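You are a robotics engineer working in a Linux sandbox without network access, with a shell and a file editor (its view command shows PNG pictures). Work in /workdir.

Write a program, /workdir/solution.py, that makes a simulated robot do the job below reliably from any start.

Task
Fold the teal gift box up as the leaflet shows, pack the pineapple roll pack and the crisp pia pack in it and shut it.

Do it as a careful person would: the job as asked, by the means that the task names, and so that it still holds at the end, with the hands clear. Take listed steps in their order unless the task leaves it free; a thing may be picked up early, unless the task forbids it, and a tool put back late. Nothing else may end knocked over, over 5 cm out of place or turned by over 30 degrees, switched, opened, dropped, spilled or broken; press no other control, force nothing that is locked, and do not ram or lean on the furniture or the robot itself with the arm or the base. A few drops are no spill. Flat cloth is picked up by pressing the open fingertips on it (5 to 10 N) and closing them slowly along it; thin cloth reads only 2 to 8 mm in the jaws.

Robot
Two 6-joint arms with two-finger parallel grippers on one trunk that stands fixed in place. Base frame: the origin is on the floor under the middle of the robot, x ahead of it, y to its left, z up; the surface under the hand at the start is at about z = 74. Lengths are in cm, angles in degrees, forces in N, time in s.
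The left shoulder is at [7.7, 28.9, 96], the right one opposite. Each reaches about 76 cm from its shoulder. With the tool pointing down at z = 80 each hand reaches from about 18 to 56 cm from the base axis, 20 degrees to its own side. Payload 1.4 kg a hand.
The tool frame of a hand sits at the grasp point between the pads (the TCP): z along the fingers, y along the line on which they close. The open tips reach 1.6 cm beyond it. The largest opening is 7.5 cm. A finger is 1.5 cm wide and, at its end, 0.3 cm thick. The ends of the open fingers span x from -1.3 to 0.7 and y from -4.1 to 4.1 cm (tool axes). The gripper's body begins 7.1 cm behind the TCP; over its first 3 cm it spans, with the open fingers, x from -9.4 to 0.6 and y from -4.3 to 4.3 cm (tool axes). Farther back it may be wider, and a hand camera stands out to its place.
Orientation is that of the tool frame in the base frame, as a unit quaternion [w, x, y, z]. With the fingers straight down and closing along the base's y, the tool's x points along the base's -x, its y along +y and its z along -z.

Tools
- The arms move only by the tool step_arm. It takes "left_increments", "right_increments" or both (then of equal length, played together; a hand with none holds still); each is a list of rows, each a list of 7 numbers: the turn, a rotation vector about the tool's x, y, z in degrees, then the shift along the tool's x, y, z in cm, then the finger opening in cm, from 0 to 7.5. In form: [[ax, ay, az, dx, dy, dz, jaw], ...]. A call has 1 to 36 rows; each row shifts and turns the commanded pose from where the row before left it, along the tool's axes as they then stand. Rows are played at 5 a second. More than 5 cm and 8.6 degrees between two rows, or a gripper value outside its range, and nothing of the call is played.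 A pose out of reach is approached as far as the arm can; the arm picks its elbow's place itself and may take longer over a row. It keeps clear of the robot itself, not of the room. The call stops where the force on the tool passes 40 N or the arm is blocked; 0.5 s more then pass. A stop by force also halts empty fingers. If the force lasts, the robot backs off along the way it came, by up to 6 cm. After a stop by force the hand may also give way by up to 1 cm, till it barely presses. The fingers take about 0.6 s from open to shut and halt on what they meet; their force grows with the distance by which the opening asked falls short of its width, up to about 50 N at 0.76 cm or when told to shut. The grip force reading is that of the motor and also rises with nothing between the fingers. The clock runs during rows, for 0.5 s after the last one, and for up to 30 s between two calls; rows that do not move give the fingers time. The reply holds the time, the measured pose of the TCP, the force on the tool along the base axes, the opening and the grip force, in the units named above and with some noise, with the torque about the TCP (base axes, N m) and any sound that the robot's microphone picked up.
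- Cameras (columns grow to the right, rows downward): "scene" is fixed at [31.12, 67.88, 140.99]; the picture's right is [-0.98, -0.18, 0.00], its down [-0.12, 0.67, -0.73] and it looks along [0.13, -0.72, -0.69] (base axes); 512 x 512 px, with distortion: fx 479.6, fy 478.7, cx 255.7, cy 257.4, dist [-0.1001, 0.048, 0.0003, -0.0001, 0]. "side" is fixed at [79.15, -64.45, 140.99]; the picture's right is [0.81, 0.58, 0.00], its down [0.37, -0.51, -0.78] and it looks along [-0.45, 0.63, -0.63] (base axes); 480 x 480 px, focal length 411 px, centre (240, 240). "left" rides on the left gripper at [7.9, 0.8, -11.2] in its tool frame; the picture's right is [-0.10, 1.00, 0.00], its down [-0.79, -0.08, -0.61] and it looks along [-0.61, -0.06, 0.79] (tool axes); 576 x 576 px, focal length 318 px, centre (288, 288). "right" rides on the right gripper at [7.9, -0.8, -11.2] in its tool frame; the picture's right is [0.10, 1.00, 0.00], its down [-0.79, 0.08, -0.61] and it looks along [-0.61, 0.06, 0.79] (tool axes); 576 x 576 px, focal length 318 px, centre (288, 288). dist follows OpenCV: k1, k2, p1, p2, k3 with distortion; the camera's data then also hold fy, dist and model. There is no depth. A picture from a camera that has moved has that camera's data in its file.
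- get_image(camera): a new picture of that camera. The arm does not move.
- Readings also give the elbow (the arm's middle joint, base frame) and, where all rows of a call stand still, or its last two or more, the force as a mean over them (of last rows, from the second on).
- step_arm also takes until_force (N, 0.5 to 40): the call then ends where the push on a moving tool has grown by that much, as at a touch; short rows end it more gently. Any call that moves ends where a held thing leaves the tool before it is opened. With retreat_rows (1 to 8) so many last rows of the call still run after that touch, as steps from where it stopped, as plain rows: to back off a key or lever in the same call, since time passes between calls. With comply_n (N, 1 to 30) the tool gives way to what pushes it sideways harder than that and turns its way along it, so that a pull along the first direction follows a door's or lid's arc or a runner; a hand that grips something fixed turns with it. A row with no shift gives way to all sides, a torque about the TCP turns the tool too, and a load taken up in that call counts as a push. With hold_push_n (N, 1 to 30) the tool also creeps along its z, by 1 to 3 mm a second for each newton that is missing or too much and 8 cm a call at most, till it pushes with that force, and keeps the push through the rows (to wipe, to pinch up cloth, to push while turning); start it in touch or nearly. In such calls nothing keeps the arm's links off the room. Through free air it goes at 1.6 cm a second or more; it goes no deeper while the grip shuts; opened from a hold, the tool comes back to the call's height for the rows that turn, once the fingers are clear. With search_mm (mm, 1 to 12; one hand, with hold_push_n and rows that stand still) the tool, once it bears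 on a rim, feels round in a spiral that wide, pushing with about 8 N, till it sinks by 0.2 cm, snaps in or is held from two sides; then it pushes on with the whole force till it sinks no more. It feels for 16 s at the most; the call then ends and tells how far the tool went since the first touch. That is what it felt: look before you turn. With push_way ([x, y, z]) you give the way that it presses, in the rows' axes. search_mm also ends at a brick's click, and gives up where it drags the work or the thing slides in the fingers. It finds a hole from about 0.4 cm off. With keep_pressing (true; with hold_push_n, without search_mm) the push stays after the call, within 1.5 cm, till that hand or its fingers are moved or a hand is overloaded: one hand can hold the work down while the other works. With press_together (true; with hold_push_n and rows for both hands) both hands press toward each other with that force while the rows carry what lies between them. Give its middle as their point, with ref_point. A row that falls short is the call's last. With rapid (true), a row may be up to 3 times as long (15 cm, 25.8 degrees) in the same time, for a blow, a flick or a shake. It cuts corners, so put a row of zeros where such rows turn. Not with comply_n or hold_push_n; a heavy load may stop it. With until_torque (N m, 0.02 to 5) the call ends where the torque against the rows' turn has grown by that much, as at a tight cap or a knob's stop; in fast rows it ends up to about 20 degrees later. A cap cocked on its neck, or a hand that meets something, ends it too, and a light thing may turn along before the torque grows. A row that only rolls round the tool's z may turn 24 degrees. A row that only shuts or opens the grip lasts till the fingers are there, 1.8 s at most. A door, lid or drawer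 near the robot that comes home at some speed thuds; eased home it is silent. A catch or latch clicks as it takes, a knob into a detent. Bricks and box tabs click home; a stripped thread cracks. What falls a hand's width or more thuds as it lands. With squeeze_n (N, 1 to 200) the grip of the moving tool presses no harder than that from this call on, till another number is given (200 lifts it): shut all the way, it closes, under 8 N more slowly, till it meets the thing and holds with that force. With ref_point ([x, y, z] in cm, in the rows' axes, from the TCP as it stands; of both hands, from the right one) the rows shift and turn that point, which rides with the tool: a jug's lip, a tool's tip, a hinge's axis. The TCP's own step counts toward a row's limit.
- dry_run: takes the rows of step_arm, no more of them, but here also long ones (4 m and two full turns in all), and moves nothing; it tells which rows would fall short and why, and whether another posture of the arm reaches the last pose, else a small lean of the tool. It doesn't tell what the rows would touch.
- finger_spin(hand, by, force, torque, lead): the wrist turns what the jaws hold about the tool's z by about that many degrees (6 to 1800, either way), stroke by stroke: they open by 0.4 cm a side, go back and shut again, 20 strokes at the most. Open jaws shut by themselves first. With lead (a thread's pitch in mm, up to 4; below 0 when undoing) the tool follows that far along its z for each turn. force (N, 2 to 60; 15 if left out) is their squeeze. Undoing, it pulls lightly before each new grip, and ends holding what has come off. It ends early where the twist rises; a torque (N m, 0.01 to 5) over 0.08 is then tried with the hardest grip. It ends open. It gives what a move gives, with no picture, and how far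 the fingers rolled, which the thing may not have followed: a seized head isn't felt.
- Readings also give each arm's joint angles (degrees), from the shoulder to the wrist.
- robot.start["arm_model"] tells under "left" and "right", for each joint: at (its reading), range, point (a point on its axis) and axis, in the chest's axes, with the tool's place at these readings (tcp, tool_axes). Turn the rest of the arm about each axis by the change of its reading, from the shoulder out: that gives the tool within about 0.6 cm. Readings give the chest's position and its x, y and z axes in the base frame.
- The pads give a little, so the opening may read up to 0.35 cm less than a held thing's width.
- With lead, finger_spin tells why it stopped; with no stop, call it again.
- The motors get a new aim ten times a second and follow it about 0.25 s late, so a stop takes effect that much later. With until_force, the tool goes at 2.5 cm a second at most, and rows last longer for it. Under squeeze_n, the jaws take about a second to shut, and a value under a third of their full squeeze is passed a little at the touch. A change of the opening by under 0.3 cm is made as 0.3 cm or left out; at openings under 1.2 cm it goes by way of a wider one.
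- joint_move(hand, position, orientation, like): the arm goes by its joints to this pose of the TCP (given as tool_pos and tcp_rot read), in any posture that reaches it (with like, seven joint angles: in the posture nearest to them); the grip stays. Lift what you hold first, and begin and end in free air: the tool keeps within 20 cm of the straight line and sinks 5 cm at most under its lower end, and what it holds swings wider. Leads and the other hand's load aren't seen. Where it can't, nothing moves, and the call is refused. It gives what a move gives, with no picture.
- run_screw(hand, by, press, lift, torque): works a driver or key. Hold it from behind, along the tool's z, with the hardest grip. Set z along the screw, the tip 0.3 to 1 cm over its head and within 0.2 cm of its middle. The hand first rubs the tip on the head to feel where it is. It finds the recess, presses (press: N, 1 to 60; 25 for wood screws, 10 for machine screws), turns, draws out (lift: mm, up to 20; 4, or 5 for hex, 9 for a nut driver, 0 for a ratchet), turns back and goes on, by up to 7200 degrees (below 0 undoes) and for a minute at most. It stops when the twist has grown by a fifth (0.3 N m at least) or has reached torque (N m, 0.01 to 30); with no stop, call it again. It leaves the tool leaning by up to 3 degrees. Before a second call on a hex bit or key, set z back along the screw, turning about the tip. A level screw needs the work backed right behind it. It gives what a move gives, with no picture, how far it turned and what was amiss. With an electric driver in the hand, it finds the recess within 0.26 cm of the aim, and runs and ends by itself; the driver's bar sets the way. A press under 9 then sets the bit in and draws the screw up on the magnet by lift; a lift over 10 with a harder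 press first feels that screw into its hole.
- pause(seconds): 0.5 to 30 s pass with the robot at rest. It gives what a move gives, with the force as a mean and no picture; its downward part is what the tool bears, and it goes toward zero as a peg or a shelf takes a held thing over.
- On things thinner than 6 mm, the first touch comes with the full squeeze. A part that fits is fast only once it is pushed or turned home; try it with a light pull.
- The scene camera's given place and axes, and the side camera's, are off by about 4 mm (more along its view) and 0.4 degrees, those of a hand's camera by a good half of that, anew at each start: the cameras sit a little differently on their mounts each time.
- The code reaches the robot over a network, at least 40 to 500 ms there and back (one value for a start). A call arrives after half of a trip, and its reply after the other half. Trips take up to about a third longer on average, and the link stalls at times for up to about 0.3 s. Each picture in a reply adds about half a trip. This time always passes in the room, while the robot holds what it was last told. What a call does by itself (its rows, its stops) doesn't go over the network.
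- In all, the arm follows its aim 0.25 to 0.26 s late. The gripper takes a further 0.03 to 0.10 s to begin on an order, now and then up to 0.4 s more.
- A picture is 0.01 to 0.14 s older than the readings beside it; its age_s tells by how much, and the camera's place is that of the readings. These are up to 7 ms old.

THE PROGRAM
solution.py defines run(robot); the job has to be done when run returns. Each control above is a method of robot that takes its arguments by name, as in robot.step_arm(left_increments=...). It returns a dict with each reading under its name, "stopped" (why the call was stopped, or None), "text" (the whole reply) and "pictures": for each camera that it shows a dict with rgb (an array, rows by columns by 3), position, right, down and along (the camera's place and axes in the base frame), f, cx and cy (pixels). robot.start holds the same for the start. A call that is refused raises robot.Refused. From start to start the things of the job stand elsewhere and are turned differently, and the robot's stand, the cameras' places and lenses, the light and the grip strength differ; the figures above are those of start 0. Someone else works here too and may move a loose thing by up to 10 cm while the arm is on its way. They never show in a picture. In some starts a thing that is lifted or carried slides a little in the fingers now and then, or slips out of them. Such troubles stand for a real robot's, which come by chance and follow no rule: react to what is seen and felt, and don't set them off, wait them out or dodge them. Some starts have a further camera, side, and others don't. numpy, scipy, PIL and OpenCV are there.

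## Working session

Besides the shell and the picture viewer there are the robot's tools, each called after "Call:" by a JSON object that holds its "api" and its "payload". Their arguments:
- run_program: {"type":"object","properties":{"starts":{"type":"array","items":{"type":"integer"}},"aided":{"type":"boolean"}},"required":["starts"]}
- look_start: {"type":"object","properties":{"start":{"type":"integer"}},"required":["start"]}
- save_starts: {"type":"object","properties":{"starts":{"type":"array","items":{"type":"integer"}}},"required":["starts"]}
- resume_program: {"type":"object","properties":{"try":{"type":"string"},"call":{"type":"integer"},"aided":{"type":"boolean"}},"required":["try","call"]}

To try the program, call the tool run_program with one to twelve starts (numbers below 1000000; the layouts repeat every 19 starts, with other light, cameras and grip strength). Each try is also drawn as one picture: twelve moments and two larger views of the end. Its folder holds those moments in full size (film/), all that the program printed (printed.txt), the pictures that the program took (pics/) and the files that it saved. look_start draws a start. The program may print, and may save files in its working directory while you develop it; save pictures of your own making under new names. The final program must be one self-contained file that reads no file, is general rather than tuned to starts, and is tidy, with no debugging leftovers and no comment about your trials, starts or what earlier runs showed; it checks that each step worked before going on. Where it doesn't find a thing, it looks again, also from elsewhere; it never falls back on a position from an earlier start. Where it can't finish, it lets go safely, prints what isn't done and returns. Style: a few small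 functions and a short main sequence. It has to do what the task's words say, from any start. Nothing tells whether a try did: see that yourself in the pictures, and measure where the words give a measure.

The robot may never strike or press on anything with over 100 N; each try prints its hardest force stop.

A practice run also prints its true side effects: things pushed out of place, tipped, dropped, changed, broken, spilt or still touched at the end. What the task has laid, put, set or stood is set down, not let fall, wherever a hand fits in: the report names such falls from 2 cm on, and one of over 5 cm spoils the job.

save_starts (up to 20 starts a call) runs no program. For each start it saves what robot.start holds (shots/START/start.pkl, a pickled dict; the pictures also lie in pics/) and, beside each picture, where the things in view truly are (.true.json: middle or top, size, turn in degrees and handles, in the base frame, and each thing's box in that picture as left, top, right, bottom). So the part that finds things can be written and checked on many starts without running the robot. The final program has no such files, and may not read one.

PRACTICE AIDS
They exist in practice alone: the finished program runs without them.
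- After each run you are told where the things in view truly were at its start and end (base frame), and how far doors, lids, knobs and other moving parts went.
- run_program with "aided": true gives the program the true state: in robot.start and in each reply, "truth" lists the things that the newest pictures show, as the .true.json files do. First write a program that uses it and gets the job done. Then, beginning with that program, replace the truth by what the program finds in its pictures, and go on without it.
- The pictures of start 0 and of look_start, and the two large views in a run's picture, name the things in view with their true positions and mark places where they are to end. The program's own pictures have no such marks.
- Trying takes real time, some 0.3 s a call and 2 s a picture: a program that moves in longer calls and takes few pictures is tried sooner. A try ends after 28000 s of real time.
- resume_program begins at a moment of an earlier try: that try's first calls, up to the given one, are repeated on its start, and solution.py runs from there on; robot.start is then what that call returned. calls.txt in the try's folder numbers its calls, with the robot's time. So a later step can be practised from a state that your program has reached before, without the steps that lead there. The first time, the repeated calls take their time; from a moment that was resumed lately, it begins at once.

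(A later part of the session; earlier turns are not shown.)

Call:
{"api": "run_program", "payload": {"starts": [100,101,102,103,104,105,106,107,108,109,110,111]}}

```text
start 100: the program ran to its end; ended at 1027 s after 682 calls; force stops 0; side effects: none; picture: runs/142_start100/film.png
truly, at the start (base frame, cm): teal gift box middle [31.3, 11.2, 74.1], turned -72.0 degrees; pineapple roll pack middle [36.8, 38.0, 74.9], turned 74.0 degrees; teal gift box inside top [31.7, 11.4, 74.3], turned -72.0 degrees; crisp pia pack middle [31.4, -27.5, 74.9], turned -92.0 degrees; teal gift box right front ear middle [26.3, -1.6, 74.1], turned to -0.0 degrees (shut 90.0, open 0.0); teal gift box left back ear middle [36.4, 24.1, 74.1], turned to 0.0 degrees (shut 90.0, open 0.0); teal gift box left inner wall middle [25.7, 28.4, 74.1], turned to 0.0 degrees (shut 90.0, open 0.0); teal gift box left wall top middle [26.7, 25.3, 74.1], turned to 0.0 degrees (shut 90.0, open 0.0); teal gift box left outer wall middle [27.8, 22.1, 74.1], turned to -0.0 degrees (shut 90.0, open 0.0); teal gift box right wall top middle [36.0, -2.8, 74.1], turned to 0.0 degrees (shut 90.0, open 0.0); teal gift box right inner wall middle [37.0, -6.0, 74.1], turned to 0.0 degrees (shut 90.0, open 0.0); teal gift box right outer wall middle [34.9, 0.4, 74.1], turned to -0.0 degrees (shut 90.0, open 0.0); teal gift box left lid wing middle [45.3, 25.8, 74.1], turned to 0.0 degrees (shut 90.0, open 0.0); teal gift box front wall middle [22.9, 8.4, 74.1], turned to 0.0 degrees (shut 90.0, open 0.0); teal gift box left front ear middle [19.6, 18.5, 74.1], turned to -0.0 degrees (shut 90.0, open 0.0); teal gift box back wall middle [39.9, 14.1, 74.1], turned to -0.0 degrees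 (shut 90.0, open 0.0)
truly, at the end (base frame, cm): teal gift box left wall top middle [44.4, 9.6, 80.3], turned to 89.0 degrees (shut 90.0, open 0.0); teal gift box left outer wall middle [44.4, 9.9, 77.2], turned to 89.5 degrees (shut 90.0, open 0.0); teal gift box right wall top middle [44.2, -6.5, 80.3], turned to 87.8 degrees (shut 90.0, open 0.0); teal gift box left lid wing middle [44.4, 8.6, 77.8], turned to 93.8 degrees (shut 90.0, open 0.0); teal gift box left inner wall middle [44.4, 9.2, 77.3], turned to 90.4 degrees (shut 90.0, open 0.0); teal gift box right outer wall middle [44.2, -6.8, 77.2], turned to 89.5 degrees (shut 90.0, open 0.0); teal gift box right lid wing middle [44.2, -5.7, 77.8], turned to 89.0 degrees (shut 90.0, open 0.0); teal gift box right inner wall middle [44.2, -6.1, 77.3], turned to 91.5 degrees (shut 90.0, open 0.0); teal gift box lid middle [44.3, 1.6, 80.0], turned to 91.0 degrees (shut 90.0, open 0.0); teal gift box front wall middle [38.4, 1.6, 77.2], turned to 89.2 degrees (shut 90.0, open 0.0); teal gift box back wall middle [50.1, 1.5, 77.2], turned to 91.2 degrees (shut 90.0, open 0.0)
truly, parts that move: teal gift box right front ear turns from 90 (shut) to 0 (open) degrees: -0 at the start, -26.4 to 154.5 on the way, 89.5 at the end; teal gift box left back ear turns from 90 (shut) to 0 (open) degrees: 0 at the start, -27.8 to 157 on the way, 89.5 at the end; teal gift box left inner wall turns from 90 (shut) to 0 (open) degrees: 0 at the start, 0 to 108.9 on the way, 90.4 at the end; teal gift box left wall top turns from 90 (shut) to 0 (open) degrees: 0 at the start, 0 to 99 on the way, 89 at the end; teal gift box left outer wall turns from 90 (shut) to 0 (open) degrees: -0 at the start, -0.1 to 90.4 on the way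, 89.5 at the end; teal gift box right wall top turns from 90 (shut) to 0 (open) degrees: 0 at the start, 0 to 98.9 on the way, 87.8 at the end; teal gift box right inner wall turns from 90 (shut) to 0 (open) degrees: 0 at the start, 0 to 99.8 on the way, 91.5 at the end; teal gift box right outer wall turns from 90 (shut) to 0 (open) degrees: -0 at the start, -0.1 to 90.4 on the way, 89.5 at the end
The box is folded, packed and shut.

start 101: the program ran to its end; ended at 1083 s after 670 calls; force stops 0; side effects: none; picture: runs/142_start101/film.png
truly, at the start (base frame, cm): teal gift box middle [41.7, -7.7, 74.1], turned -83.0 degrees; pineapple roll pack middle [47.8, 19.1, 74.9], turned 153.0 degrees; teal gift box inside top [42.1, -7.7, 74.3], turned -83.0 degrees; crisp pia pack middle [57.2, -32.4, 74.9], turned -55.0 degrees; teal gift box right inner wall middle [43.9, -25.7, 74.1], turned to 0.0 degrees (shut 90.0, open 0.0); teal gift box right front ear middle [34.2, -19.3, 74.1], turned to -0.0 degrees (shut 90.0, open 0.0); teal gift box right wall top middle [43.5, -22.4, 74.1], turned to 0.0 degrees (shut 90.0, open 0.0); teal gift box left inner wall middle [39.6, 10.3, 74.1], turned to 0.0 degrees (shut 90.0, open 0.0); teal gift box right outer wall middle [43.1, -19.0, 74.1], turned to -0.0 degrees (shut 90.0, open 0.0)
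truly, at the end (base frame, cm): teal gift box left wall top middle [44.6, 7.9, 80.3], turned to 84.2 degrees (shut 90.0, open 0.0); teal gift box right wall top middle [44.2, -8.1, 80.3], turned to 83.8 degrees (shut 90.0, open 0.0); teal gift box left outer wall middle [44.7, 8.3, 77.2], turned to 89.6 degrees (shut 90.0, open 0.0); teal gift box right outer wall middle [44.2, -8.4, 77.2], turned to 89.6 degrees (shut 90.0, open 0.0); teal gift box left inner wall middle [44.6, 7.5, 77.3], turned to 95.1 degrees (shut 90.0, open 0.0); teal gift box right inner wall middle [44.2, -7.7, 77.3], turned to 95.4 degrees (shut 90.0, open 0.0); teal gift box lid middle [44.5, -0.1, 80.0], turned to 91.1 degrees (shut 90.0, open 0.0); teal gift box front wall middle [38.5, 0.1, 77.2], turned to 89.2 degrees (shut 90.0, open 0.0)
truly, parts that move: teal gift box right inner wall turns from 90 (shut) to 0 (open) degrees: 0 at the start, 0 to 103.7 on the way, 95.4 at the end; teal gift box right front ear turns from 90 (shut) to 0 (open) degrees: -0 at the start, -23.9 to 153.2 on the way, 89.5 at the end; teal gift box right wall top turns from 90 (shut) to 0 (open) degrees: 0 at the start, 0 to 98.8 on the way, 83.8 at the end; teal gift box left inner wall turns from 90 (shut) to 0 (open) degrees: 0 at the start, 0 to 109.5 on the way, 95.1 at the end; teal gift box right outer wall turns from 90 (shut) to 0 (open) degrees: -0 at the start, -0.1 to 90.4 on the way, 89.6 at the end; teal gift box front wall turns from 90 (shut) to 0 (open) degrees: 0 at the start, 0 to 147 on the way, 89.2 at the end; teal gift box left wall top turns from 90 (shut) to 0 (open) degrees: 0 at the start, -0.5 to 98.8 on the way, 84.2 at the end; teal gift box right back ear turns from 90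 (shut) to 0 (open) degrees: 0 at the start, -23.3 to 160.1 on the way, 89.5 at the end
The box is folded, packed and shut.

start 102: the program ran to its end; ended at 1063 s after 707 calls; force stops 0; side effects: none; picture: runs/142_start102/film.png
truly, at the start (base frame, cm): teal gift box middle [48.2, 6.4, 74.1], turned -158.0 degrees; pineapple roll pack middle [41.9, 35.2, 74.9], turned -12.0 degrees; teal gift box inside top [48.4, 6.1, 74.3], turned -158.0 degrees; crisp pia pack middle [41.4, -30.1, 74.9], turned 67.0 degrees; teal gift box right inner wall middle [31.5, -0.5, 74.1], turned to 0.0 degrees (shut 90.0, open 0.0); teal gift box right wall top middle [34.5, 0.8, 74.1], turned to 0.0 degrees (shut 90.0, open 0.0); teal gift box right outer wall middle [37.7, 2.1, 74.1], turned to -0.0 degrees (shut 90.0, open 0.0); teal gift box right back ear middle [41.8, -5.8, 74.1], turned to 0.0 degrees (shut 90.0, open 0.0); teal gift box right front ear middle [35.1, 10.6, 74.1], turned to -0.0 degrees (shut 90.0, open 0.0); teal gift box right lid wing middle [46.3, -13.7, 74.1], turned to 0.0 degrees (shut 90.0, open 0.0); teal gift box back wall middle [51.6, -1.9, 74.1], turned to -0.0 degrees (shut 90.0, open 0.0); teal gift box front wall middle [44.8, 14.7, 74.1], turned to 0.0 degrees (shut 90.0, open 0.0); teal gift box lid middle [55.0, -10.0, 74.1], turned to -0.0 degrees (shut 90.0, open 0.0); teal gift box tuck flap middle [58.2, -17.8, 74.1], turned to -0.0 degrees (shut 90.0, open 0.0); teal gift box left back ear middle [61.4, 2.3, 74.1], turned to 0.0 degrees (shut 90.0, open 0.0); teal gift box left outer wall middle [58.8, 10.8, 74.1], turned to -0.0 degrees (shut 90.0, open 0.0)
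truly, at the end (base frame, cm): teal gift box right wall top middle [41.9, -9.2, 80.3], turned to 82.4 degrees (shut 90.0, open 0.0); teal gift box left wall top middle [41.2, 6.8, 80.3], turned to 82.2 degrees (shut 90.0, open 0.0); teal gift box right outer wall middle [41.9, -9.6, 77.2], turned to 89.6 degrees (shut 90.0, open 0.0); teal gift box right inner wall middle [41.9, -8.9, 77.3], turned to 96.9 degrees (shut 90.0, open 0.0); teal gift box right lid wing middle [41.9, -8.2, 77.8], turned to 96.2 degrees (shut 90.0, open 0.0); teal gift box left outer wall middle [41.2, 7.1, 77.2], turned to 89.6 degrees (shut 90.0, open 0.0); teal gift box left lid wing middle [41.3, 6.0, 77.8], turned to 89.5 degrees (shut 90.0, open 0.0); teal gift box left inner wall middle [41.2, 6.4, 77.3], turned to 97.0 degrees (shut 90.0, open 0.0); teal gift box lid middle [41.6, -1.2, 80.0], turned to 91.1 degrees (shut 90.0, open 0.0); teal gift box front wall middle [35.6, -1.5, 77.2], turned to 89.2 degrees (shut 90.0, open 0.0); teal gift box back wall middle [47.4, -1.0, 77.2], turned to 91.2 degrees (shut 90.0, open 0.0)
truly, parts that move: teal gift box right inner wall turns from 90 (shut) to 0 (open) degrees: 0 at the start, 0 to 110.1 on the way, 96.9 at the end; teal gift box right wall top turns from 90 (shut) to 0 (open) degrees: 0 at the start, 0 to 98.5 on the way, 82.4 at the end; teal gift box right outer wall turns from 90 (shut) to 0 (open) degrees: -0 at the start, -0.1 to 90.4 on the way, 89.6 at the end; teal gift box right back ear turns from 90 (shut) to 0 (open) degrees: 0 at the start, -22 to 163.3 on the way, 89.5 at the end; teal gift box right front ear turns from 90 (shut) to 0 (open) degrees: -0 at the start, -27.3 to 156.5 on the way, 89.5 at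 the end; teal gift box right lid wing turns from 90 (shut) to 0 (open) degrees: 0 at the start, -4.3 to 172 on the way, 96.2 at the end; teal gift box back wall turns from 90 (shut) to 0 (open) degrees: -0 at the start, -0 to 146.4 on the way, 91.2 at the end; teal gift box front wall turns from 90 (shut) to 0 (open) degrees: 0 at the start, -0.3 to 147.5 on the way, 89.2 at the end
The box is folded, packed and shut.

start 103: the program ran to its end; ended at 1060 s after 689 calls; force stops 0; side effects: none; picture: runs/142_start103/film.png
truly, at the start (base frame, cm): teal gift box middle [27.5, -6.9, 74.1], turned -68.0 degrees; pineapple roll pack middle [29.7, 28.3, 74.9], turned -104.0 degrees; teal gift box inside top [27.9, -6.8, 74.3], turned -68.0 degrees; crisp pia pack middle [49.8, -31.3, 74.9], turned -146.0 degrees; teal gift box right inner wall middle [34.3, -23.7, 74.1], turned to 0.0 degrees (shut 90.0, open 0.0); teal gift box left outer wall middle [23.2, 3.7, 74.1], turned to -0.0 degrees (shut 90.0, open 0.0); teal gift box right wall top middle [33.1, -20.6, 74.1], turned to 0.0 degrees (shut 90.0, open 0.0); teal gift box left back ear middle [31.7, 6.2, 74.1], turned to 0.0 degrees (shut 90.0, open 0.0); teal gift box left wall top middle [22.0, 6.8, 74.1], turned to 0.0 degrees (shut 90.0, open 0.0); teal gift box right outer wall middle [31.8, -17.5, 74.1], turned to -0.0 degrees (shut 90.0, open 0.0); teal gift box left inner wall middle [20.7, 9.9, 74.1], turned to 0.0 degrees (shut 90.0, open 0.0); teal gift box right back ear middle [39.7, -13.4, 74.1], turned to 0.0 degrees (shut 90.0, open 0.0); teal gift box back wall middle [35.8, -3.5, 74.1], turned to -0.0 degrees (shut 90.0, open 0.0); teal gift box left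 front ear middle [15.4, -0.4, 74.1], turned to -0.0 degrees (shut 90.0, open 0.0); teal gift box left lid wing middle [40.5, 8.6, 74.1], turned to 0.0 degrees (shut 90.0, open 0.0); teal gift box right front ear middle [23.3, -20.1, 74.1], turned to -0.0 degrees (shut 90.0, open 0.0)
truly, at the end (base frame, cm): teal gift box left wall top middle [41.9, 7.5, 80.3], turned to 84.5 degrees (shut 90.0, open 0.0); teal gift box right wall top middle [42.1, -8.5, 80.3], turned to 85.8 degrees (shut 90.0, open 0.0); teal gift box left outer wall middle [41.9, 7.8, 77.2], turned to 89.6 degrees (shut 90.0, open 0.0); teal gift box right outer wall middle [42.1, -8.9, 77.2], turned to 89.6 degrees (shut 90.0, open 0.0); teal gift box left inner wall middle [41.9, 7.1, 77.3], turned to 94.8 degrees (shut 90.0, open 0.0); teal gift box left lid wing middle [42.0, 6.6, 77.8], turned to 92.3 degrees (shut 90.0, open 0.0); teal gift box right inner wall middle [42.1, -8.1, 77.3], turned to 93.5 degrees (shut 90.0, open 0.0); teal gift box right lid wing middle [42.1, -7.5, 77.8], turned to 94.7 degrees (shut 90.0, open 0.0); teal gift box lid middle [42.0, -0.5, 80.0], turned to 91.1 degrees (shut 90.0, open 0.0); teal gift box front wall middle [36.1, -0.6, 77.2], turned to 89.2 degrees (shut 90.0, open 0.0); teal gift box back wall middle [47.8, -0.5, 77.2], turned to 91.2 degrees (shut 90.0, open 0.0); gift box leaflet middle [70.8, -7.3, 87.3], turned -89.0 degrees
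truly, parts that move: teal gift box right inner wall turns from 90 (shut) to 0 (open) degrees: 0 at the start, 0 to 107.5 on the way, 93.5 at the end; teal gift box left outer wall turns from 90 (shut) to 0 (open) degrees: -0 at the start, -0.1 to 90.4 on the way, 89.6 at the end; teal gift box right wall top turns from 90 (shut) to 0 (open) degrees: 0 at the start, -0.1 to 98.3 on the way, 85.8 at the end; teal gift box left back ear turns from 90 (shut) to 0 (open) degrees: 0 at the start, -27.2 to 158 on the way, 89.5 at the end; teal gift box left wall top turns from 90 (shut) to 0 (open) degrees: 0 at the start, 0 to 98.4 on the way, 84.5 at the end; teal gift box right outer wall turns from 90 (shut) to 0 (open) degrees: -0 at the start, -0.5 to 90.4 on the way, 89.6 at the end; teal gift box left inner wall turns from 90 (shut) to 0 (open) degrees: 0 at the start, 0 to 109 on the way, 94.8 at the end; teal gift box right back ear turns from 90 (shut) to 0 (open) degrees: 0 at the start, -24.8 to 160.3 on the way, 89.4 at the end
The box is folded, packed and shut.

start 104: the program ran to its end; ended at 1372 s after 759 calls; force stops 0; side effects: none; picture: runs/142_start104/film.png
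truly, at the start (base frame, cm): teal gift box middle [33.3, 14.0, 74.1], turned -105.0 degrees; pineapple roll pack middle [38.6, 42.9, 74.9], turned -148.0 degrees; teal gift box inside top [33.7, 13.8, 74.3], turned -105.0 degrees; crisp pia pack middle [37.7, -31.3, 74.9], turned 93.0 degrees; teal gift box left front ear middle [27.6, 26.5, 74.1], turned to -0.0 degrees (shut 90.0, open 0.0); teal gift box left outer wall middle [36.3, 25.0, 74.1], turned to -0.0 degrees (shut 90.0, open 0.0); teal gift box left wall top middle [37.2, 28.2, 74.1], turned to 0.0 degrees (shut 90.0, open 0.0); teal gift box left inner wall middle [38.0, 31.4, 74.1], turned to 0.0 degrees (shut 90.0, open 0.0); teal gift box front wall middle [24.7, 16.3, 74.1], turned to 0.0 degrees (shut 90.0, open 0.0); teal gift box left back ear middle [44.6, 21.9, 74.1], turned to 0.0 degrees (shut 90.0, open 0.0); teal gift box back wall middle [42.0, 11.6, 74.1], turned to -0.0 degrees (shut 90.0, open 0.0); teal gift box right front ear middle [22.0, 6.0, 74.1], turned to -0.0 degrees (shut 90.0, open 0.0); teal gift box right outer wall middle [30.3, 2.9, 74.1], turned to -0.0 degrees (shut 90.0, open 0.0); teal gift box left lid wing middle [53.0, 18.4, 74.1], turned to 0.0 degrees (shut 90.0, open 0.0); teal gift box right back ear middle [39.1, 1.4, 74.1], turned to 0.0 degrees (shut 90.0, open 0.0); teal gift box lid middle [50.4, 9.3, 74.1], turned to -0.0 degrees (shut 90.0, open 0.0)
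truly, at the end (base frame, cm): teal gift box right wall top middle [42.4, -9.3, 80.3], turned to 84.3 degrees (shut 90.0, open 0.0); teal gift box left wall top middle [41.3, 6.7, 80.3], turned to 83.0 degrees (shut 90.0, open 0.0); teal gift box right outer wall middle [42.4, -9.6, 77.2], turned to 89.6 degrees (shut 90.0, open 0.0); teal gift box right lid wing middle [42.3, -8.4, 77.8], turned to 91.7 degrees (shut 90.0, open 0.0); teal gift box right inner wall middle [42.3, -8.9, 77.3], turned to 95.0 degrees (shut 90.0, open 0.0); teal gift box left outer wall middle [41.3, 7.0, 77.2], turned to 89.6 degrees (shut 90.0, open 0.0); teal gift box left inner wall middle [41.4, 6.3, 77.3], turned to 96.3 degrees (shut 90.0, open 0.0); teal gift box lid middle [41.9, -1.3, 80.0], turned to 91.1 degrees (shut 90.0, open 0.0); teal gift box front wall middle [35.9, -1.7, 77.2], turned to 89.2 degrees (shut 90.0, open 0.0)
truly, parts that move: teal gift box left front ear turns from 90 (shut) to 0 (open) degrees: -0 at the start, -24.1 to 155.2 on the way, 89.5 at the end; teal gift box left outer wall turns from 90 (shut) to 0 (open) degrees: -0 at the start, -0.1 to 90.4 on the way, 89.6 at the end; teal gift box left wall top turns from 90 (shut) to 0 (open) degrees: 0 at the start, 0 to 98.1 on the way, 83 at the end; teal gift box left inner wall turns from 90 (shut) to 0 (open) degrees: 0 at the start, 0 to 110.2 on the way, 96.3 at the end; teal gift box front wall turns from 90 (shut) to 0 (open) degrees: 0 at the start, 0 to 146.7 on the way, 89.2 at the end; teal gift box left back ear turns from 90 (shut) to 0 (open) degrees: 0 at the start, -24.7 to 160.8 on the way, 89.4 at the end; teal gift box back wall turns from 90 (shut) to 0 (open) degrees: -0 at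 the start, -0 to 146.6 on the way, 91.2 at the end; teal gift box right front ear turns from 90 (shut) to 0 (open) degrees: -0 at the start, -27 to 148.2 on the way, 89.5 at the end
Trouble while trying to put the pineapple roll pack in: the pineapple roll pack has slipped out of the fingers
Trouble while trying to put the pineapple roll pack in: the pineapple roll pack has slipped out of the fingers
Trouble while trying to put the pineapple roll pack in: the pineapple roll pack has slipped out of the fingers
The box is folded, packed and shut.

start 105: the program ran to its end; ended at 773 s after 573 calls; force stops 0; side effects: none; picture: runs/142_start105/film.png
truly, at the start (base frame, cm): teal gift box middle [32.6, 8.4, 74.1], turned -96.0 degrees; pineapple roll pack middle [23.6, 42.3, 74.9], turned 67.0 degrees; teal gift box inside top [33.0, 8.3, 74.3], turned -96.0 degrees; crisp pia pack middle [40.2, -23.1, 74.9], turned -176.0 degrees; teal gift box right wall top middle [31.0, -6.3, 74.1], turned to 0.0 degrees (shut 90.0, open 0.0); teal gift box right outer wall middle [31.4, -3.0, 74.1], turned to -0.0 degrees (shut 90.0, open 0.0); teal gift box right front ear middle [22.7, -1.2, 74.1], turned to -0.0 degrees (shut 90.0, open 0.0); teal gift box right inner wall middle [30.6, -9.7, 74.1], turned to 0.0 degrees (shut 90.0, open 0.0); teal gift box left inner wall middle [34.6, 26.4, 74.1], turned to 0.0 degrees (shut 90.0, open 0.0); teal gift box left wall top middle [34.3, 23.0, 74.1], turned to 0.0 degrees (shut 90.0, open 0.0); teal gift box right back ear middle [40.2, -3.2, 74.1], turned to 0.0 degrees (shut 90.0, open 0.0); teal gift box left outer wall middle [33.9, 19.7, 74.1], turned to -0.0 degrees (shut 90.0,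 open 0.0); teal gift box front wall middle [23.8, 9.3, 74.1], turned to 0.0 degrees (shut 90.0, open 0.0); teal gift box left front ear middle [25.0, 19.9, 74.1], turned to -0.0 degrees (shut 90.0, open 0.0); teal gift box left back ear middle [42.6, 17.9, 74.1], turned to 0.0 degrees (shut 90.0, open 0.0); teal gift box back wall middle [41.5, 7.4, 74.1], turned to -0.0 degrees (shut 90.0, open 0.0)
truly, at the end (base frame, cm): teal gift box middle [41.5, 0.7, 74.1], turned -88.0 degrees; pineapple roll pack middle [39.3, 20.7, 74.9], turned 2.0 degrees; crisp pia pack middle [38.2, -39.8, 74.9], turned -180.0 degrees; teal gift box left lid wing middle [46.6, 10.3, 86.1], turned to 12.5 degrees (shut 90.0, open 0.0); teal gift box right lid wing middle [47.8, -8.5, 86.1], turned to -0.8 degrees (shut 90.0, open 0.0); teal gift box left wall top middle [41.2, 8.8, 80.3], turned to 85.4 degrees (shut 90.0, open 0.0); teal gift box right wall top middle [41.8, -7.3, 80.3], turned to 86.0 degrees (shut 90.0, open 0.0); teal gift box left outer wall middle [41.1, 9.1, 77.2], turned to 89.6 degrees (shut 90.0, open 0.0); teal gift box left inner wall middle [41.2, 8.4, 77.3], turned to 93.9 degrees (shut 90.0, open 0.0); teal gift box tuck flap middle [47.4, 1.0, 94.4], turned to -1.1 degrees (shut 90.0, open 0.0); teal gift box right outer wall middle [41.8, -7.6, 77.2], turned to 89.5 degrees (shut 90.0, open 0.0); teal gift box right inner wall middle [41.8, -6.9, 77.3], turned to 93.3 degrees (shut 90.0, open 0.0); teal gift box right back ear middle [45.1, -7.1, 77.1], turned to 89.5 degrees (shut 90.0, open 0.0); teal gift box lid middle [47.4, 1.0, 86.0], turned to 1.3 degrees (shut 90.0, open 0.0); teal gift box front wall middle [35.5, 0.5, 77.2], turned to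 89.2 degrees (shut 90.0, open 0.0); teal gift box back wall middle [47.4, 1.0, 77.2], turned to 89.1 degrees (shut 90.0, open 0.0)
truly, parts that move: teal gift box right wall top turns from 90 (shut) to 0 (open) degrees: 0 at the start, 0 to 98.4 on the way, 86 at the end; teal gift box right outer wall turns from 90 (shut) to 0 (open) degrees: -0 at the start, -0.1 to 90.4 on the way, 89.5 at the end; teal gift box right front ear turns from 90 (shut) to 0 (open) degrees: -0 at the start, -27.5 to 156.8 on the way, 89.5 at the end; teal gift box right inner wall turns from 90 (shut) to 0 (open) degrees: 0 at the start, 0 to 105.7 on the way, 93.3 at the end; teal gift box left inner wall turns from 90 (shut) to 0 (open) degrees: 0 at the start, 0 to 108.5 on the way, 93.9 at the end; teal gift box left wall top turns from 90 (shut) to 0 (open) degrees: 0 at the start, -0.2 to 98.2 on the way, 85.4 at the end; teal gift box right back ear turns from 90 (shut) to 0 (open) degrees: 0 at the start, -22.1 to 158.5 on the way, 89.5 at the end; teal gift box left outer wall turns from 90 (shut) to 0 (open) degrees: -0 at the start, -0.2 to 90.4 on the way, 89.6 at the end
Trouble while trying to put the pineapple roll pack in: the pineapple roll pack has slipped out of the fingers
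Trouble while trying to put the pineapple roll pack in: the pineapple roll pack has slipped out of the fingers
Trouble while trying to put the pineapple roll pack in: the pineapple roll pack has slipped out of the fingers
Trouble while trying to put the pineapple roll pack in: the pineapple roll pack has slipped out of the fingers
Stopped: could not put the pineapple roll pack in. Not done: put the packs in, fold the wings in, shut the box

start 106: the program ran to its end; ended at 1250 s after 735 calls; force stops 0; side effects: none; picture: runs/142_start106/film.png
truly, at the start (base frame, cm): teal gift box middle [33.3, 8.8, 74.1], turned -84.0 degrees; pineapple roll pack middle [29.5, 43.4, 74.9], turned 21.0 degrees; teal gift box inside top [33.7, 8.9, 74.3], turned -84.0 degrees; crisp pia pack middle [33.8, -28.7, 74.9], turned -17.0 degrees; teal gift box left wall top middle [31.7, 23.5, 74.1], turned to 0.0 degrees (shut 90.0, open 0.0); teal gift box left outer wall middle [32.1, 20.2, 74.1], turned to -0.0 degrees (shut 90.0, open 0.0); teal gift box left inner wall middle [31.3, 26.8, 74.1], turned to 0.0 degrees (shut 90.0, open 0.0); teal gift box left back ear middle [40.9, 20.4, 74.1], turned to 0.0 degrees (shut 90.0, open 0.0); teal gift box left front ear middle [23.4, 18.4, 74.1], turned to -0.0 degrees (shut 90.0, open 0.0); teal gift box back wall middle [42.2, 9.8, 74.1], turned to -0.0 degrees (shut 90.0, open 0.0); teal gift box front wall middle [24.5, 7.9, 74.1], turned to 0.0 degrees (shut 90.0, open 0.0); teal gift box left lid wing middle [50.0, 20.2, 74.1], turned to 0.0 degrees (shut 90.0, open 0.0); teal gift box lid middle [51.0, 10.8, 74.1], turned to -0.0 degrees (shut 90.0, open 0.0); teal gift box right outer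 wall middle [34.6, -2.5, 74.1], turned to -0.0 degrees (shut 90.0, open 0.0); teal gift box right back ear middle [43.3, -0.7, 74.1], turned to 0.0 degrees (shut 90.0, open 0.0); teal gift box right front ear middle [25.7, -2.7, 74.1], turned to -0.0 degrees (shut 90.0, open 0.0)
truly, at the end (base frame, cm): teal gift box left wall top middle [43.0, 8.0, 80.3], turned to 89.0 degrees (shut 90.0, open 0.0); teal gift box right wall top middle [44.1, -8.0, 80.3], turned to 90.1 degrees (shut 90.0, open 0.0); teal gift box left outer wall middle [42.9, 8.3, 77.2], turned to 89.5 degrees (shut 90.0, open 0.0); teal gift box right outer wall middle [44.1, -8.3, 77.2], turned to 89.5 degrees (shut 90.0, open 0.0); teal gift box left lid wing middle [43.0, 7.1, 77.8], turned to 92.9 degrees (shut 90.0, open 0.0); teal gift box left inner wall middle [43.0, 7.6, 77.3], turned to 90.3 degrees (shut 90.0, open 0.0); teal gift box right lid wing middle [44.0, -7.1, 77.8], turned to 93.0 degrees (shut 90.0, open 0.0); teal gift box right inner wall middle [44.0, -7.6, 77.2], turned to 89.2 degrees (shut 90.0, open 0.0); teal gift box lid middle [43.5, 0.0, 80.0], turned to 91.1 degrees (shut 90.0, open 0.0); teal gift box front wall middle [37.6, -0.4, 77.2], turned to 89.2 degrees (shut 90.0, open 0.0); teal gift box back wall middle [49.3, 0.4, 77.2], turned to 91.2 degrees (shut 90.0, open 0.0)
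truly, parts that move: teal gift box left wall top turns from 90 (shut) to 0 (open) degrees: 0 at the start, 0 to 98.6 on the way, 89 at the end; teal gift box left outer wall turns from 90 (shut) to 0 (open) degrees: -0 at the start, -0.1 to 90.4 on the way, 89.5 at the end; teal gift box left inner wall turns from 90 (shut) to 0 (open) degrees: 0 at the start, 0 to 109.4 on the way, 90.3 at the end; teal gift box left back ear turns from 90 (shut) to 0 (open) degrees: 0 at the start, -26.1 to 159.8 on the way, 89.5 at the end; teal gift box left front ear turns from 90 (shut) to 0 (open) degrees: -0 at the start, -27.8 to 158.5 on the way, 89.5 at the end; teal gift box back wall turns from 90 (shut) to 0 (open) degrees: -0 at the start, -0 to 147 on the way, 91.2 at the end; teal gift box front wall turns from 90 (shut) to 0 (open) degrees: 0 at the start, 0 to 147.9 on the way, 89.2 at the end; teal gift box left lid wing turns from 90 (shut) to 0 (open) degrees: 0 at the start, -0.1 to 172 on the way, 92.9 at the end
The box is folded, packed and shut.

start 107: the program ran to its end; ended at 1051 s after 705 calls; force stops 0; side effects: none; picture: runs/142_start107/film.png
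truly, at the start (base frame, cm): teal gift box middle [32.6, -0.7, 74.1], turned -144.0 degrees; pineapple roll pack middle [53.5, 28.8, 74.9], turned -47.0 degrees; teal gift box inside top [32.8, -1.0, 74.3], turned -144.0 degrees; crisp pia pack middle [29.5, -30.9, 74.9], turned -66.0 degrees; teal gift box right lid wing middle [35.2, -20.7, 74.1], turned to 0.0 degrees (shut 90.0, open 0.0); teal gift box right back ear middle [29.1, -14.0, 74.1], turned to 0.0 degrees (shut 90.0, open 0.0); teal gift box lid middle [42.9, -15.1, 74.1], turned to -0.0 degrees (shut 90.0, open 0.0); teal gift box back wall middle [37.8, -8.0, 74.1], turned to -0.0 degrees (shut 90.0, open 0.0); teal gift box tuck flap middle [47.8, -21.9, 74.1], turned to -0.0 degrees (shut 90.0, open 0.0); teal gift box right outer wall middle [23.3, -7.3, 74.1], turned to -0.0 degrees (shut 90.0, open 0.0); teal gift box left lid wing middle [50.6, -9.7, 74.1], turned to 0.0 degrees (shut 90.0, open 0.0); teal gift box right wall top middle [20.5, -9.3, 74.1], turned to -0.0 degrees (shut 90.0, open 0.0); teal gift box right inner wall middle [17.8, -11.2, 74.1], turned to -0.0 degrees (shut 90.0, open 0.0); teal gift box left back ear middle [46.3, -1.7, 74.1], turned to 0.0 degrees (shut 90.0, open 0.0); teal gift box left outer wall middle [41.8, 6.0, 74.1], turned to -0.0 degrees (shut 90.0, open 0.0); teal gift box right front ear middle [18.8, 0.3, 74.1], turned to -0.0 degrees (shut 90.0, open 0.0)
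truly, at the end (base frame, cm): teal gift box left wall top middle [42.1, 8.1, 80.3], turned to 82.7 degrees (shut 90.0, open 0.0); teal gift box right wall top middle [42.7, -7.9, 80.3], turned to 86.5 degrees (shut 90.0, open 0.0); teal gift box left outer wall middle [42.1, 8.4, 77.2], turned to 89.6 degrees (shut 90.0, open 0.0); teal gift box left lid wing middle [42.1, 7.3, 77.8], turned to 89.9 degrees (shut 90.0, open 0.0); teal gift box left inner wall middle [42.1, 7.7, 77.3], turned to 96.6 degrees (shut 90.0, open 0.0); teal gift box right outer wall middle [42.8, -8.2, 77.2], turned to 89.6 degrees (shut 90.0, open 0.0); teal gift box right inner wall middle [42.7, -7.5, 77.3], turned to 92.8 degrees (shut 90.0, open 0.0); teal gift box right lid wing middle [42.7, -7.0, 77.8], turned to 93.1 degrees (shut 90.0, open 0.0); teal gift box lid middle [42.4, 0.1, 80.0], turned to 91.1 degrees (shut 90.0, open 0.0); teal gift box front wall middle [36.5, -0.1, 77.2], turned to 89.2 degrees (shut 90.0, open 0.0); teal gift box back wall middle [48.2, 0.3, 77.2], turned to 91.2 degrees (shut 90.0, open 0.0)
truly, parts that move: teal gift box right lid wing turns from 90 (shut) to 0 (open) degrees: 0 at the start, -4.7 to 171 on the way, 93.1 at the end; teal gift box right back ear turns from 90 (shut) to 0 (open) degrees: 0 at the start, -23.1 to 159.5 on the way, 89.6 at the end; teal gift box lid turns from 90 (shut) to 0 (open) degrees: -0 at the start, -3.5 to 91.1 on the way, 91.1 at the end; teal gift box back wall turns from 90 (shut) to 0 (open) degrees: -0 at the start, -0 to 147.1 on the way, 91.2 at the end; teal gift box tuck flap turns from 90 (shut) to 0 (open) degrees: -0 at the start, -2.6 to 123.2 on the way, 88.5 at the end; teal gift box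 right outer wall turns from 90 (shut) to 0 (open) degrees: -0 at the start, -0.1 to 90.4 on the way, 89.6 at the end; teal gift box left lid wing turns from 90 (shut) to 0 (open) degrees: 0 at the start, 0 to 168 on the way, 89.9 at the end; teal gift box right wall top turns from 90 (shut) to 0 (open) degrees: -0 at the start, -0 to 99 on the way, 86.5 at the end
Trouble while trying to put the pineapple roll pack in: the pineapple roll pack has slipped out of the fingers
The box is folded, packed and shut.

start 108: the program ran to its end; ended at 958 s after 656 calls; force stops 0; side effects: none; picture: runs/142_start108/film.png
truly, at the start (base frame, cm): teal gift box middle [39.0, 6.1, 74.1], turned -84.0 degrees; pineapple roll pack middle [51.3, 38.8, 74.9], turned 54.0 degrees; teal gift box inside top [39.4, 6.1, 74.3], turned -84.0 degrees; crisp pia pack middle [45.7, -29.1, 74.9], turned -45.0 degrees; teal gift box left outer wall middle [37.8, 17.4, 74.1], turned to -0.0 degrees (shut 90.0, open 0.0); teal gift box right front ear middle [31.3, -5.4, 74.1], turned to -0.0 degrees (shut 90.0, open 0.0); teal gift box left wall top middle [37.5, 20.8, 74.1], turned to 0.0 degrees (shut 90.0, open 0.0); teal gift box left inner wall middle [37.1, 24.1, 74.1], turned to 0.0 degrees (shut 90.0, open 0.0); teal gift box left front ear middle [29.1, 15.8, 74.1], turned to -0.0 degrees (shut 90.0, open 0.0); teal gift box right wall top middle [40.5, -8.6, 74.1], turned to 0.0 degrees (shut 90.0, open 0.0); teal gift box right outer wall middle [40.2, -5.2, 74.1], turned to -0.0 degrees (shut 90.0, open 0.0); teal gift box right inner wall middle [40.9, -11.9, 74.1], turned to 0.0 degrees (shut 90.0, open 0.0); teal gift box left back ear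 middle [46.7, 17.6, 74.1], turned to 0.0 degrees (shut 90.0, open 0.0); teal gift box front wall middle [30.1, 5.2, 74.1], turned to 0.0 degrees (shut 90.0, open 0.0); teal gift box back wall middle [47.9, 7.0, 74.1], turned to -0.0 degrees (shut 90.0, open 0.0); teal gift box right back ear middle [48.9, -3.6, 74.1], turned to 0.0 degrees (shut 90.0, open 0.0)
truly, at the end (base frame, cm): teal gift box right wall top middle [43.2, -8.4, 80.3], turned to 81.2 degrees (shut 90.0, open 0.0); teal gift box left wall top middle [44.1, 7.6, 80.3], turned to 89.2 degrees (shut 90.0, open 0.0); teal gift box right outer wall middle [43.2, -8.8, 77.2], turned to 89.6 degrees (shut 90.0, open 0.0); teal gift box left outer wall middle [44.1, 7.9, 77.2], turned to 89.5 degrees (shut 90.0, open 0.0); teal gift box right inner wall middle [43.2, -8.1, 77.4], turned to 98.0 degrees (shut 90.0, open 0.0); teal gift box left inner wall middle [44.1, 7.2, 77.3], turned to 90.1 degrees (shut 90.0, open 0.0); teal gift box left lid wing middle [44.0, 6.5, 77.8], turned to 97.6 degrees (shut 90.0, open 0.0); teal gift box lid middle [43.7, -0.4, 80.0], turned to 91.0 degrees (shut 90.0, open 0.0); teal gift box front wall middle [37.7, -0.1, 77.2], turned to 89.2 degrees (shut 90.0, open 0.0)
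truly, parts that move: teal gift box left outer wall turns from 90 (shut) to 0 (open) degrees: -0 at the start, -0.1 to 90.4 on the way, 89.5 at the end; teal gift box right front ear turns from 90 (shut) to 0 (open) degrees: -0 at the start, -25.5 to 155.7 on the way, 89.5 at the end; teal gift box left wall top turns from 90 (shut) to 0 (open) degrees: 0 at the start, 0 to 98.6 on the way, 89.2 at the end; teal gift box left inner wall turns from 90 (shut) to 0 (open) degrees: 0 at the start, 0 to 109.8 on the way, 90.1 at the end; teal gift box left front ear turns from 90 (shut) to 0 (open) degrees: -0 at the start, -23.6 to 157.2 on the way, 89.5 at the end; teal gift box right wall top turns from 90 (shut) to 0 (open) degrees: 0 at the start, 0 to 98.5 on the way, 81.2 at the end; teal gift box right outer wall turns from 90 (shut) to 0 (open) degrees: -0 at the start, -0.1 to 90.4 on the way, 89.6 at the end; teal gift box right inner wall turns from 90 (shut) to 0 (open) degrees: 0 at the start, 0 to 99.6 on the way, 98 at the end
The box is folded, packed and shut.

start 109: the program ran to its end; ended at 880 s after 596 calls; force stops 0; side effects: none; picture: runs/142_start109/film.png
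truly, at the start (base frame, cm): teal gift box middle [43.9, 5.7, 74.1], turned -108.0 degrees; pineapple roll pack middle [61.5, 30.3, 74.9], turned -22.0 degrees; teal gift box inside top [44.3, 5.5, 74.3], turned -108.0 degrees; crisp pia pack middle [43.2, -22.9, 74.9], turned 22.0 degrees; teal gift box left front ear middle [38.8, 18.5, 74.1], turned to -0.0 degrees (shut 90.0, open 0.0); teal gift box left inner wall middle [49.5, 22.9, 74.1], turned to 0.0 degrees (shut 90.0, open 0.0); teal gift box right inner wall middle [38.2, -11.5, 74.1], turned to 0.0 degrees (shut 90.0, open 0.0); teal gift box left wall top middle [48.5, 19.7, 74.1], turned to 0.0 degrees (shut 90.0, open 0.0)
truly, at the end (base frame, cm): teal gift box middle [41.0, -0.5, 74.1], turned -90.0 degrees; pineapple roll pack middle [38.9, 19.9, 74.9], turned -1.0 degrees; teal gift box inside top [41.4, -0.5, 74.3], turned -90.0 degrees; crisp pia pack middle [38.4, -39.7, 74.9], turned 0.0 degrees; teal gift box right lid wing middle [46.9, -10.0, 86.1], turned to -0.6 degrees (shut 90.0, open 0.0); teal gift box left lid wing middle [46.6, 8.9, 86.1], turned to 12.0 degrees (shut 90.0, open 0.0); teal gift box right wall top middle [40.9, -8.5, 80.3], turned to 87.8 degrees (shut 90.0, open 0.0); teal gift box left wall top middle [41.0, 7.5, 80.3], turned to 87.9 degrees (shut 90.0, open 0.0); teal gift box right outer wall middle [40.9, -8.8, 77.2], turned to 89.5 degrees (shut 90.0, open 0.0); teal gift box left outer wall middle [41.0, 7.9, 77.2], turned to 89.5 degrees (shut 90.0, open 0.0); teal gift box right inner wall middle [40.9, -8.1, 77.3], turned to 91.5 degrees (shut 90.0, open 0.0); teal gift box tuck flap middle [47.2, -0.5, 94.4], turned to -1.0 degrees (shut 90.0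, open 0.0); teal gift box left inner wall middle [41.0, 7.1, 77.3], turned to 91.4 degrees (shut 90.0, open 0.0); teal gift box lid middle [47.0, -0.5, 86.0], turned to -0.5 degrees (shut 90.0, open 0.0); teal gift box front wall middle [35.0, -0.4, 77.2], turned to 89.3 degrees (shut 90.0, open 0.0); teal gift box back wall middle [46.9, -0.5, 77.2], turned to 89.7 degrees (shut 90.0, open 0.0)
truly, parts that move: teal gift box left front ear turns from 90 (shut) to 0 (open) degrees: -0 at the start, -25.1 to 152.9 on the way, 89.5 at the end; teal gift box left inner wall turns from 90 (shut) to 0 (open) degrees: 0 at the start, 0 to 109.6 on the way, 91.4 at the end; teal gift box right inner wall turns from 90 (shut) to 0 (open) degrees: 0 at the start, 0 to 107.8 on the way, 91.5 at the end; teal gift box left wall top turns from 90 (shut) to 0 (open) degrees: 0 at the start, -0.4 to 98.3 on the way, 87.9 at the end; teal gift box left outer wall turns from 90 (shut) to 0 (open) degrees: -0 at the start, -0.1 to 90.4 on the way, 89.5 at the end; teal gift box front wall turns from 90 (shut) to 0 (open) degrees: 0 at the start, 0 to 147 on the way, 89.3 at the end; teal gift box right wall top turns from 90 (shut) to 0 (open) degrees: 0 at the start, 0 to 99.4 on the way, 87.8 at the end; teal gift box right outer wall turns from 90 (shut) to 0 (open) degrees: -0 at the start, -0.8 to 90.4 on the way, 89.5 at the end
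Trouble while trying to put the pineapple roll pack in: the pineapple roll pack has slipped out of the fingers
Trouble while trying to put the pineapple roll pack in: the pineapple roll pack has slipped out of the fingers
Trouble while trying to put the pineapple roll pack in: the pineapple roll pack has slipped out of the fingers
Trouble while trying to put the pineapple roll pack in: the pineapple roll pack has slipped out of the fingers
Stopped: could not put the pineapple roll pack in. Not done: put the packs in, fold the wings in, shut the box

start 110: the program ran to its end; ended at 1057 s after 672 calls; force stops 0; side effects: none; picture: runs/142_start110/film.png
truly, at the start (base frame, cm): teal gift box middle [29.5, -0.8, 74.1], turned -122.0 degrees; pineapple roll pack middle [26.6, 34.2, 74.9], turned 0.0 degrees; teal gift box inside top [29.8, -1.0, 74.3], turned -122.0 degrees; crisp pia pack middle [37.0, -29.8, 74.9], turned -163.0 degrees; teal gift box left inner wall middle [39.0, 14.6, 74.1], turned to 0.0 degrees (shut 90.0, open 0.0); teal gift box left wall top middle [37.3, 11.7, 74.1], turned to 0.0 degrees (shut 90.0, open 0.0); teal gift box left outer wall middle [35.5, 8.9, 74.1], turned to -0.0 degrees (shut 90.0, open 0.0); teal gift box left front ear middle [27.6, 12.9, 74.1], turned to -0.0 degrees (shut 90.0, open 0.0); teal gift box right back ear middle [31.4, -14.5, 74.1], turned to 0.0 degrees (shut 90.0, open 0.0); teal gift box right outer wall middle [23.5, -10.5, 74.1], turned to -0.0 degrees (shut 90.0, open 0.0); teal gift box right wall top middle [21.7, -13.4, 74.1], turned to 0.0 degrees (shut 90.0, open 0.0); teal gift box left back ear middle [42.6, 3.5, 74.1], turned to 0.0 degrees (shut 90.0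, open 0.0); teal gift box right inner wall middle [19.9, -16.2, 74.1], turned to 0.0 degrees (shut 90.0, open 0.0); teal gift box right lid wing middle [39.7, -18.3, 74.1], turned to 0.0 degrees (shut 90.0, open 0.0); teal gift box back wall middle [37.1, -5.5, 74.1], turned to -0.0 degrees (shut 90.0, open 0.0); teal gift box lid middle [44.6, -10.2, 74.1], turned to -0.0 degrees (shut 90.0, open 0.0)
truly, at the end (base frame, cm): teal gift box right wall top middle [42.2, -8.0, 80.3], turned to 89.7 degrees (shut 90.0, open 0.0); teal gift box left wall top middle [41.8, 8.0, 80.3], turned to 89.0 degrees (shut 90.0, open 0.0); teal gift box right outer wall middle [42.2, -8.3, 77.2], turned to 89.5 degrees (shut 90.0, open 0.0); teal gift box right lid wing middle [42.2, -7.0, 77.8], turned to 93.8 degrees (shut 90.0, open 0.0); teal gift box right inner wall middle [42.2, -7.6, 77.3], turned to 89.7 degrees (shut 90.0, open 0.0); teal gift box left outer wall middle [41.8, 8.4, 77.2], turned to 89.5 degrees (shut 90.0, open 0.0); teal gift box left lid wing middle [41.9, 7.1, 77.8], turned to 93.2 degrees (shut 90.0, open 0.0); teal gift box left inner wall middle [41.8, 7.7, 77.3], turned to 90.4 degrees (shut 90.0, open 0.0); teal gift box lid middle [42.1, 0.0, 80.0], turned to 91.0 degrees (shut 90.0, open 0.0); teal gift box front wall middle [36.1, -0.1, 77.2], turned to 89.2 degrees (shut 90.0, open 0.0)
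truly, parts that move: teal gift box left inner wall turns from 90 (shut) to 0 (open) degrees: 0 at the start, 0 to 109.4 on the way, 90.4 at the end; teal gift box left wall top turns from 90 (shut) to 0 (open) degrees: 0 at the start, -0.1 to 98.8 on the way, 89 at the end; teal gift box left outer wall turns from 90 (shut) to 0 (open) degrees: -0 at the start, -0 to 90.4 on the way, 89.5 at the end; teal gift box left front ear turns from 90 (shut) to 0 (open) degrees: -0 at the start, -26.6 to 157.2 on the way, 89.5 at the end; teal gift box right back ear turns from 90 (shut) to 0 (open) degrees: 0 at the start, -23.9 to 154.1 on the way, 89.5 at the end; teal gift box right outer wall turns from 90 (shut) to 0 (open) degrees: -0 at the start, -0.1 to 90.4 on the way, 89.5 at the end; teal gift box right wall top turns from 90 (shut) to 0 (open) degrees: 0 at the start, 0 to 98.4 on the way, 89.7 at the end; teal gift box left back ear turns from 90 (shut) to 0 (open) degrees: 0 at the start, -25.6 to 156.5 on the way, 89.5 at the end
The box is folded, packed and shut.

start 111: the program ran to its end; ended at 792 s after 568 calls; force stops 0; side effects: none; picture: runs/142_start111/film.png
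truly, at the start (base frame, cm): teal gift box middle [29.3, 4.9, 74.1], turned -98.0 degrees; pineapple roll pack middle [49.7, 23.1, 74.9], turned 147.0 degrees; teal gift box inside top [29.7, 4.9, 74.3], turned -98.0 degrees; crisp pia pack middle [43.3, -23.2, 74.9], turned 15.0 degrees; teal gift box right back ear middle [36.5, -6.9, 74.1], turned to 0.0 degrees (shut 90.0, open 0.0); teal gift box right wall top middle [27.1, -9.7, 74.1], turned to 0.0 degrees (shut 90.0, open 0.0); teal gift box right outer wall middle [27.6, -6.3, 74.1], turned to -0.0 degrees (shut 90.0, open 0.0); teal gift box right inner wall middle [26.7, -13.0, 74.1], turned to 0.0 degrees (shut 90.0, open 0.0); teal gift box right lid wing middle [45.6, -7.0, 74.1], turned to 0.0 degrees (shut 90.0, open 0.0); teal gift box back wall middle [38.2, 3.6, 74.1], turned to -0.0 degrees (shut 90.0, open 0.0); teal gift box right front ear middle [19.0, -4.2, 74.1], turned to -0.0 degrees (shut 90.0, open 0.0); teal gift box lid middle [46.9, 2.3, 74.1], turned to -0.0 degrees (shut 90.0, open 0.0); teal gift box front wall middle [20.5, 6.3, 74.1], turned to 0.0 degrees (shut 90.0, open 0.0); teal gift box left back ear middle [39.6, 14.1, 74.1], turned to 0.0 degrees (shut 90.0, open 0.0); teal gift box tuck flap middle [55.2, 1.1, 74.1], turned to -0.0 degrees (shut 90.0, open 0.0); teal gift box left outer wall middle [31.0, 16.2, 74.1], turned to -0.0 degrees (shut 90.0, open 0.0)
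truly, at the end (base frame, cm): teal gift box middle [41.1, 1.1, 74.1], turned -90.0 degrees; pineapple roll pack middle [39.0, 21.5, 74.9], turned 180.0 degrees; teal gift box inside top [41.5, 1.0, 74.3], turned -90.0 degrees; crisp pia pack middle [37.8, -39.4, 74.9], turned 0.0 degrees; teal gift box left lid wing middle [46.4, 10.4, 86.1], turned to 12.6 degrees (shut 90.0, open 0.0); teal gift box right lid wing middle [46.8, -8.4, 86.1], turned to 0.4 degrees (shut 90.0, open 0.0); teal gift box left wall top middle [41.2, 9.1, 80.3], turned to 86.3 degrees (shut 90.0, open 0.0); teal gift box right wall top middle [41.1, -7.0, 80.3], turned to 87.8 degrees (shut 90.0, open 0.0); teal gift box left outer wall middle [41.2, 9.4, 77.2], turned to 89.5 degrees (shut 90.0, open 0.0); teal gift box tuck flap middle [46.5, 1.0, 94.4], turned to -1.1 degrees (shut 90.0, open 0.0); teal gift box left inner wall middle [41.2, 8.7, 77.3], turned to 93.1 degrees (shut 90.0, open 0.0); teal gift box right front ear middle [37.7, -6.9, 77.1], turned to 89.5 degrees (shut 90.0, open 0.0); teal gift box right outer wall middle [41.1, -7.3, 77.2], turned to 89.5 degrees (shut 90.0, open 0.0); teal gift box right inner wall middle [41.1, -6.6, 77.3], turned to 91.5 degrees (shut 90.0, open 0.0); teal gift box left back ear middle [44.5, 9.0, 77.1], turned to 89.5 degrees (shut 90.0, open 0.0); teal gift box right back ear middle [44.4, -7.0, 77.1], turned to 89.5 degrees (shut 90.0, open 0.0)
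truly, parts that move: teal gift box right back ear turns from 90 (shut) to 0 (open) degrees: 0 at the start, -22.9 to 157.9 on the way, 89.5 at the end; teal gift box right wall top turns from 90 (shut) to 0 (open) degrees: 0 at the start, 0 to 99.4 on the way, 87.8 at the end; teal gift box right outer wall turns from 90 (shut) to 0 (open) degrees: -0 at the start, -0.1 to 90.4 on the way, 89.5 at the end; teal gift box right inner wall turns from 90 (shut) to 0 (open) degrees: 0 at the start, 0 to 110.6 on the way, 91.5 at the end; teal gift box right lid wing turns from 90 (shut) to 0 (open) degrees: 0 at the start, -5.6 to 6.5 on the way, 0.4 at the end; teal gift box back wall turns from 90 (shut) to 0 (open) degrees: -0 at the start, -0 to 146.7 on the way, 89 at the end; teal gift box right front ear turns from 90 (shut) to 0 (open) degrees: -0 at the start, -26.2 to 155.4 on the way, 89.5 at the end; teal gift box lid turns from 90 (shut) to 0 (open) degrees: -0 at the start, -0 to 18.3 on the way, 3.8 at the end
Trouble while trying to put the pineapple roll pack in: the pineapple roll pack has slipped out of the fingers
Trouble while trying to put the pineapple roll pack in: the pineapple roll pack has slipped out of the fingers
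Trouble while trying to put the pineapple roll pack in: the pineapple roll pack has slipped out of the fingers
Trouble while trying to put the pineapple roll pack in: the pineapple roll pack has slipped out of the fingers
Stopped: could not put the pineapple roll pack in. Not done: put the packs in, fold the wings in, shut the box
```

```bash
cd /workdir; cp solution.py dev/merged_142.py; for s in 105 109 111; do echo == $s; tail -42 runs/142_start$s/calls.txt | cut -c1-110 | grep -n "get_image" | head -20; ls runs/142_start$s/pics | tail -24 | grep png | tr '\n' ' '; done
```

```text
== 105
3:534 727.1 s get_image
10:541 738.5 s get_image
11:542 738.6 s get_image
12:543 738.7 s get_image
13:544 738.8 s get_image
14:545 739.4 s get_image
15:546 739.5 s get_image
16:547 739.6 s get_image
17:548 739.7 s get_image
20:551 744.4 s get_image
26:557 750.9 s get_image
33:564 762.2 s get_image
34:565 762.3 s get_image
35:566 762.5 s get_image
36:567 762.5 s get_image
574_left.png 575_side.png 576_scene.png 577_right.png 578_left.png 579_side.png 582_left.png 588_left.png 595_scene.png 596_right.png 597_left.png 598_side.png == 109
2:556 828.6 s get_image
9:563 840.8 s get_image
10:564 841.0 s get_image
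11:565 841.3 s get_image
12:566 841.5 s get_image
13:567 842.2 s get_image
14:568 842.5 s get_image
15:569 842.7 s get_image
16:570 843.0 s get_image
19:573 848.1 s get_image
26:580 856.9 s get_image
33:587 869.0 s get_image
34:588 869.2 s get_image
35:589 869.5 s get_image
36:590 869.8 s get_image
596_left.png 597_side.png 598_scene.png 599_right.png 600_left.png 601_side.png 604_left.png 611_left.png 618_scene.png 619_right.png 620_left.png 621_side.png == 111
1:527 742.0 s get_image
8:534 753.7 s get_image
9:535 753.9 s get_image
10:536 754.0 s get_image
11:537 754.2 s get_image
12:538 754.9 s get_image
13:539 755.0 s get_image
14:540 755.2 s get_image
15:541 755.5 s get_image
19:545 761.4 s get_image
26:552 769.4 s get_image
33:559 781.3 s get_image
34:560 781.5 s get_image
35:561 781.6 s get_image
36:562 781.8 s get_image
565_left.png 566_side.png 567_scene.png 568_right.png 569_left.png 570_side.png 574_left.png 581_left.png 588_scene.png 589_right.png 590_left.png 591_side.png 
```

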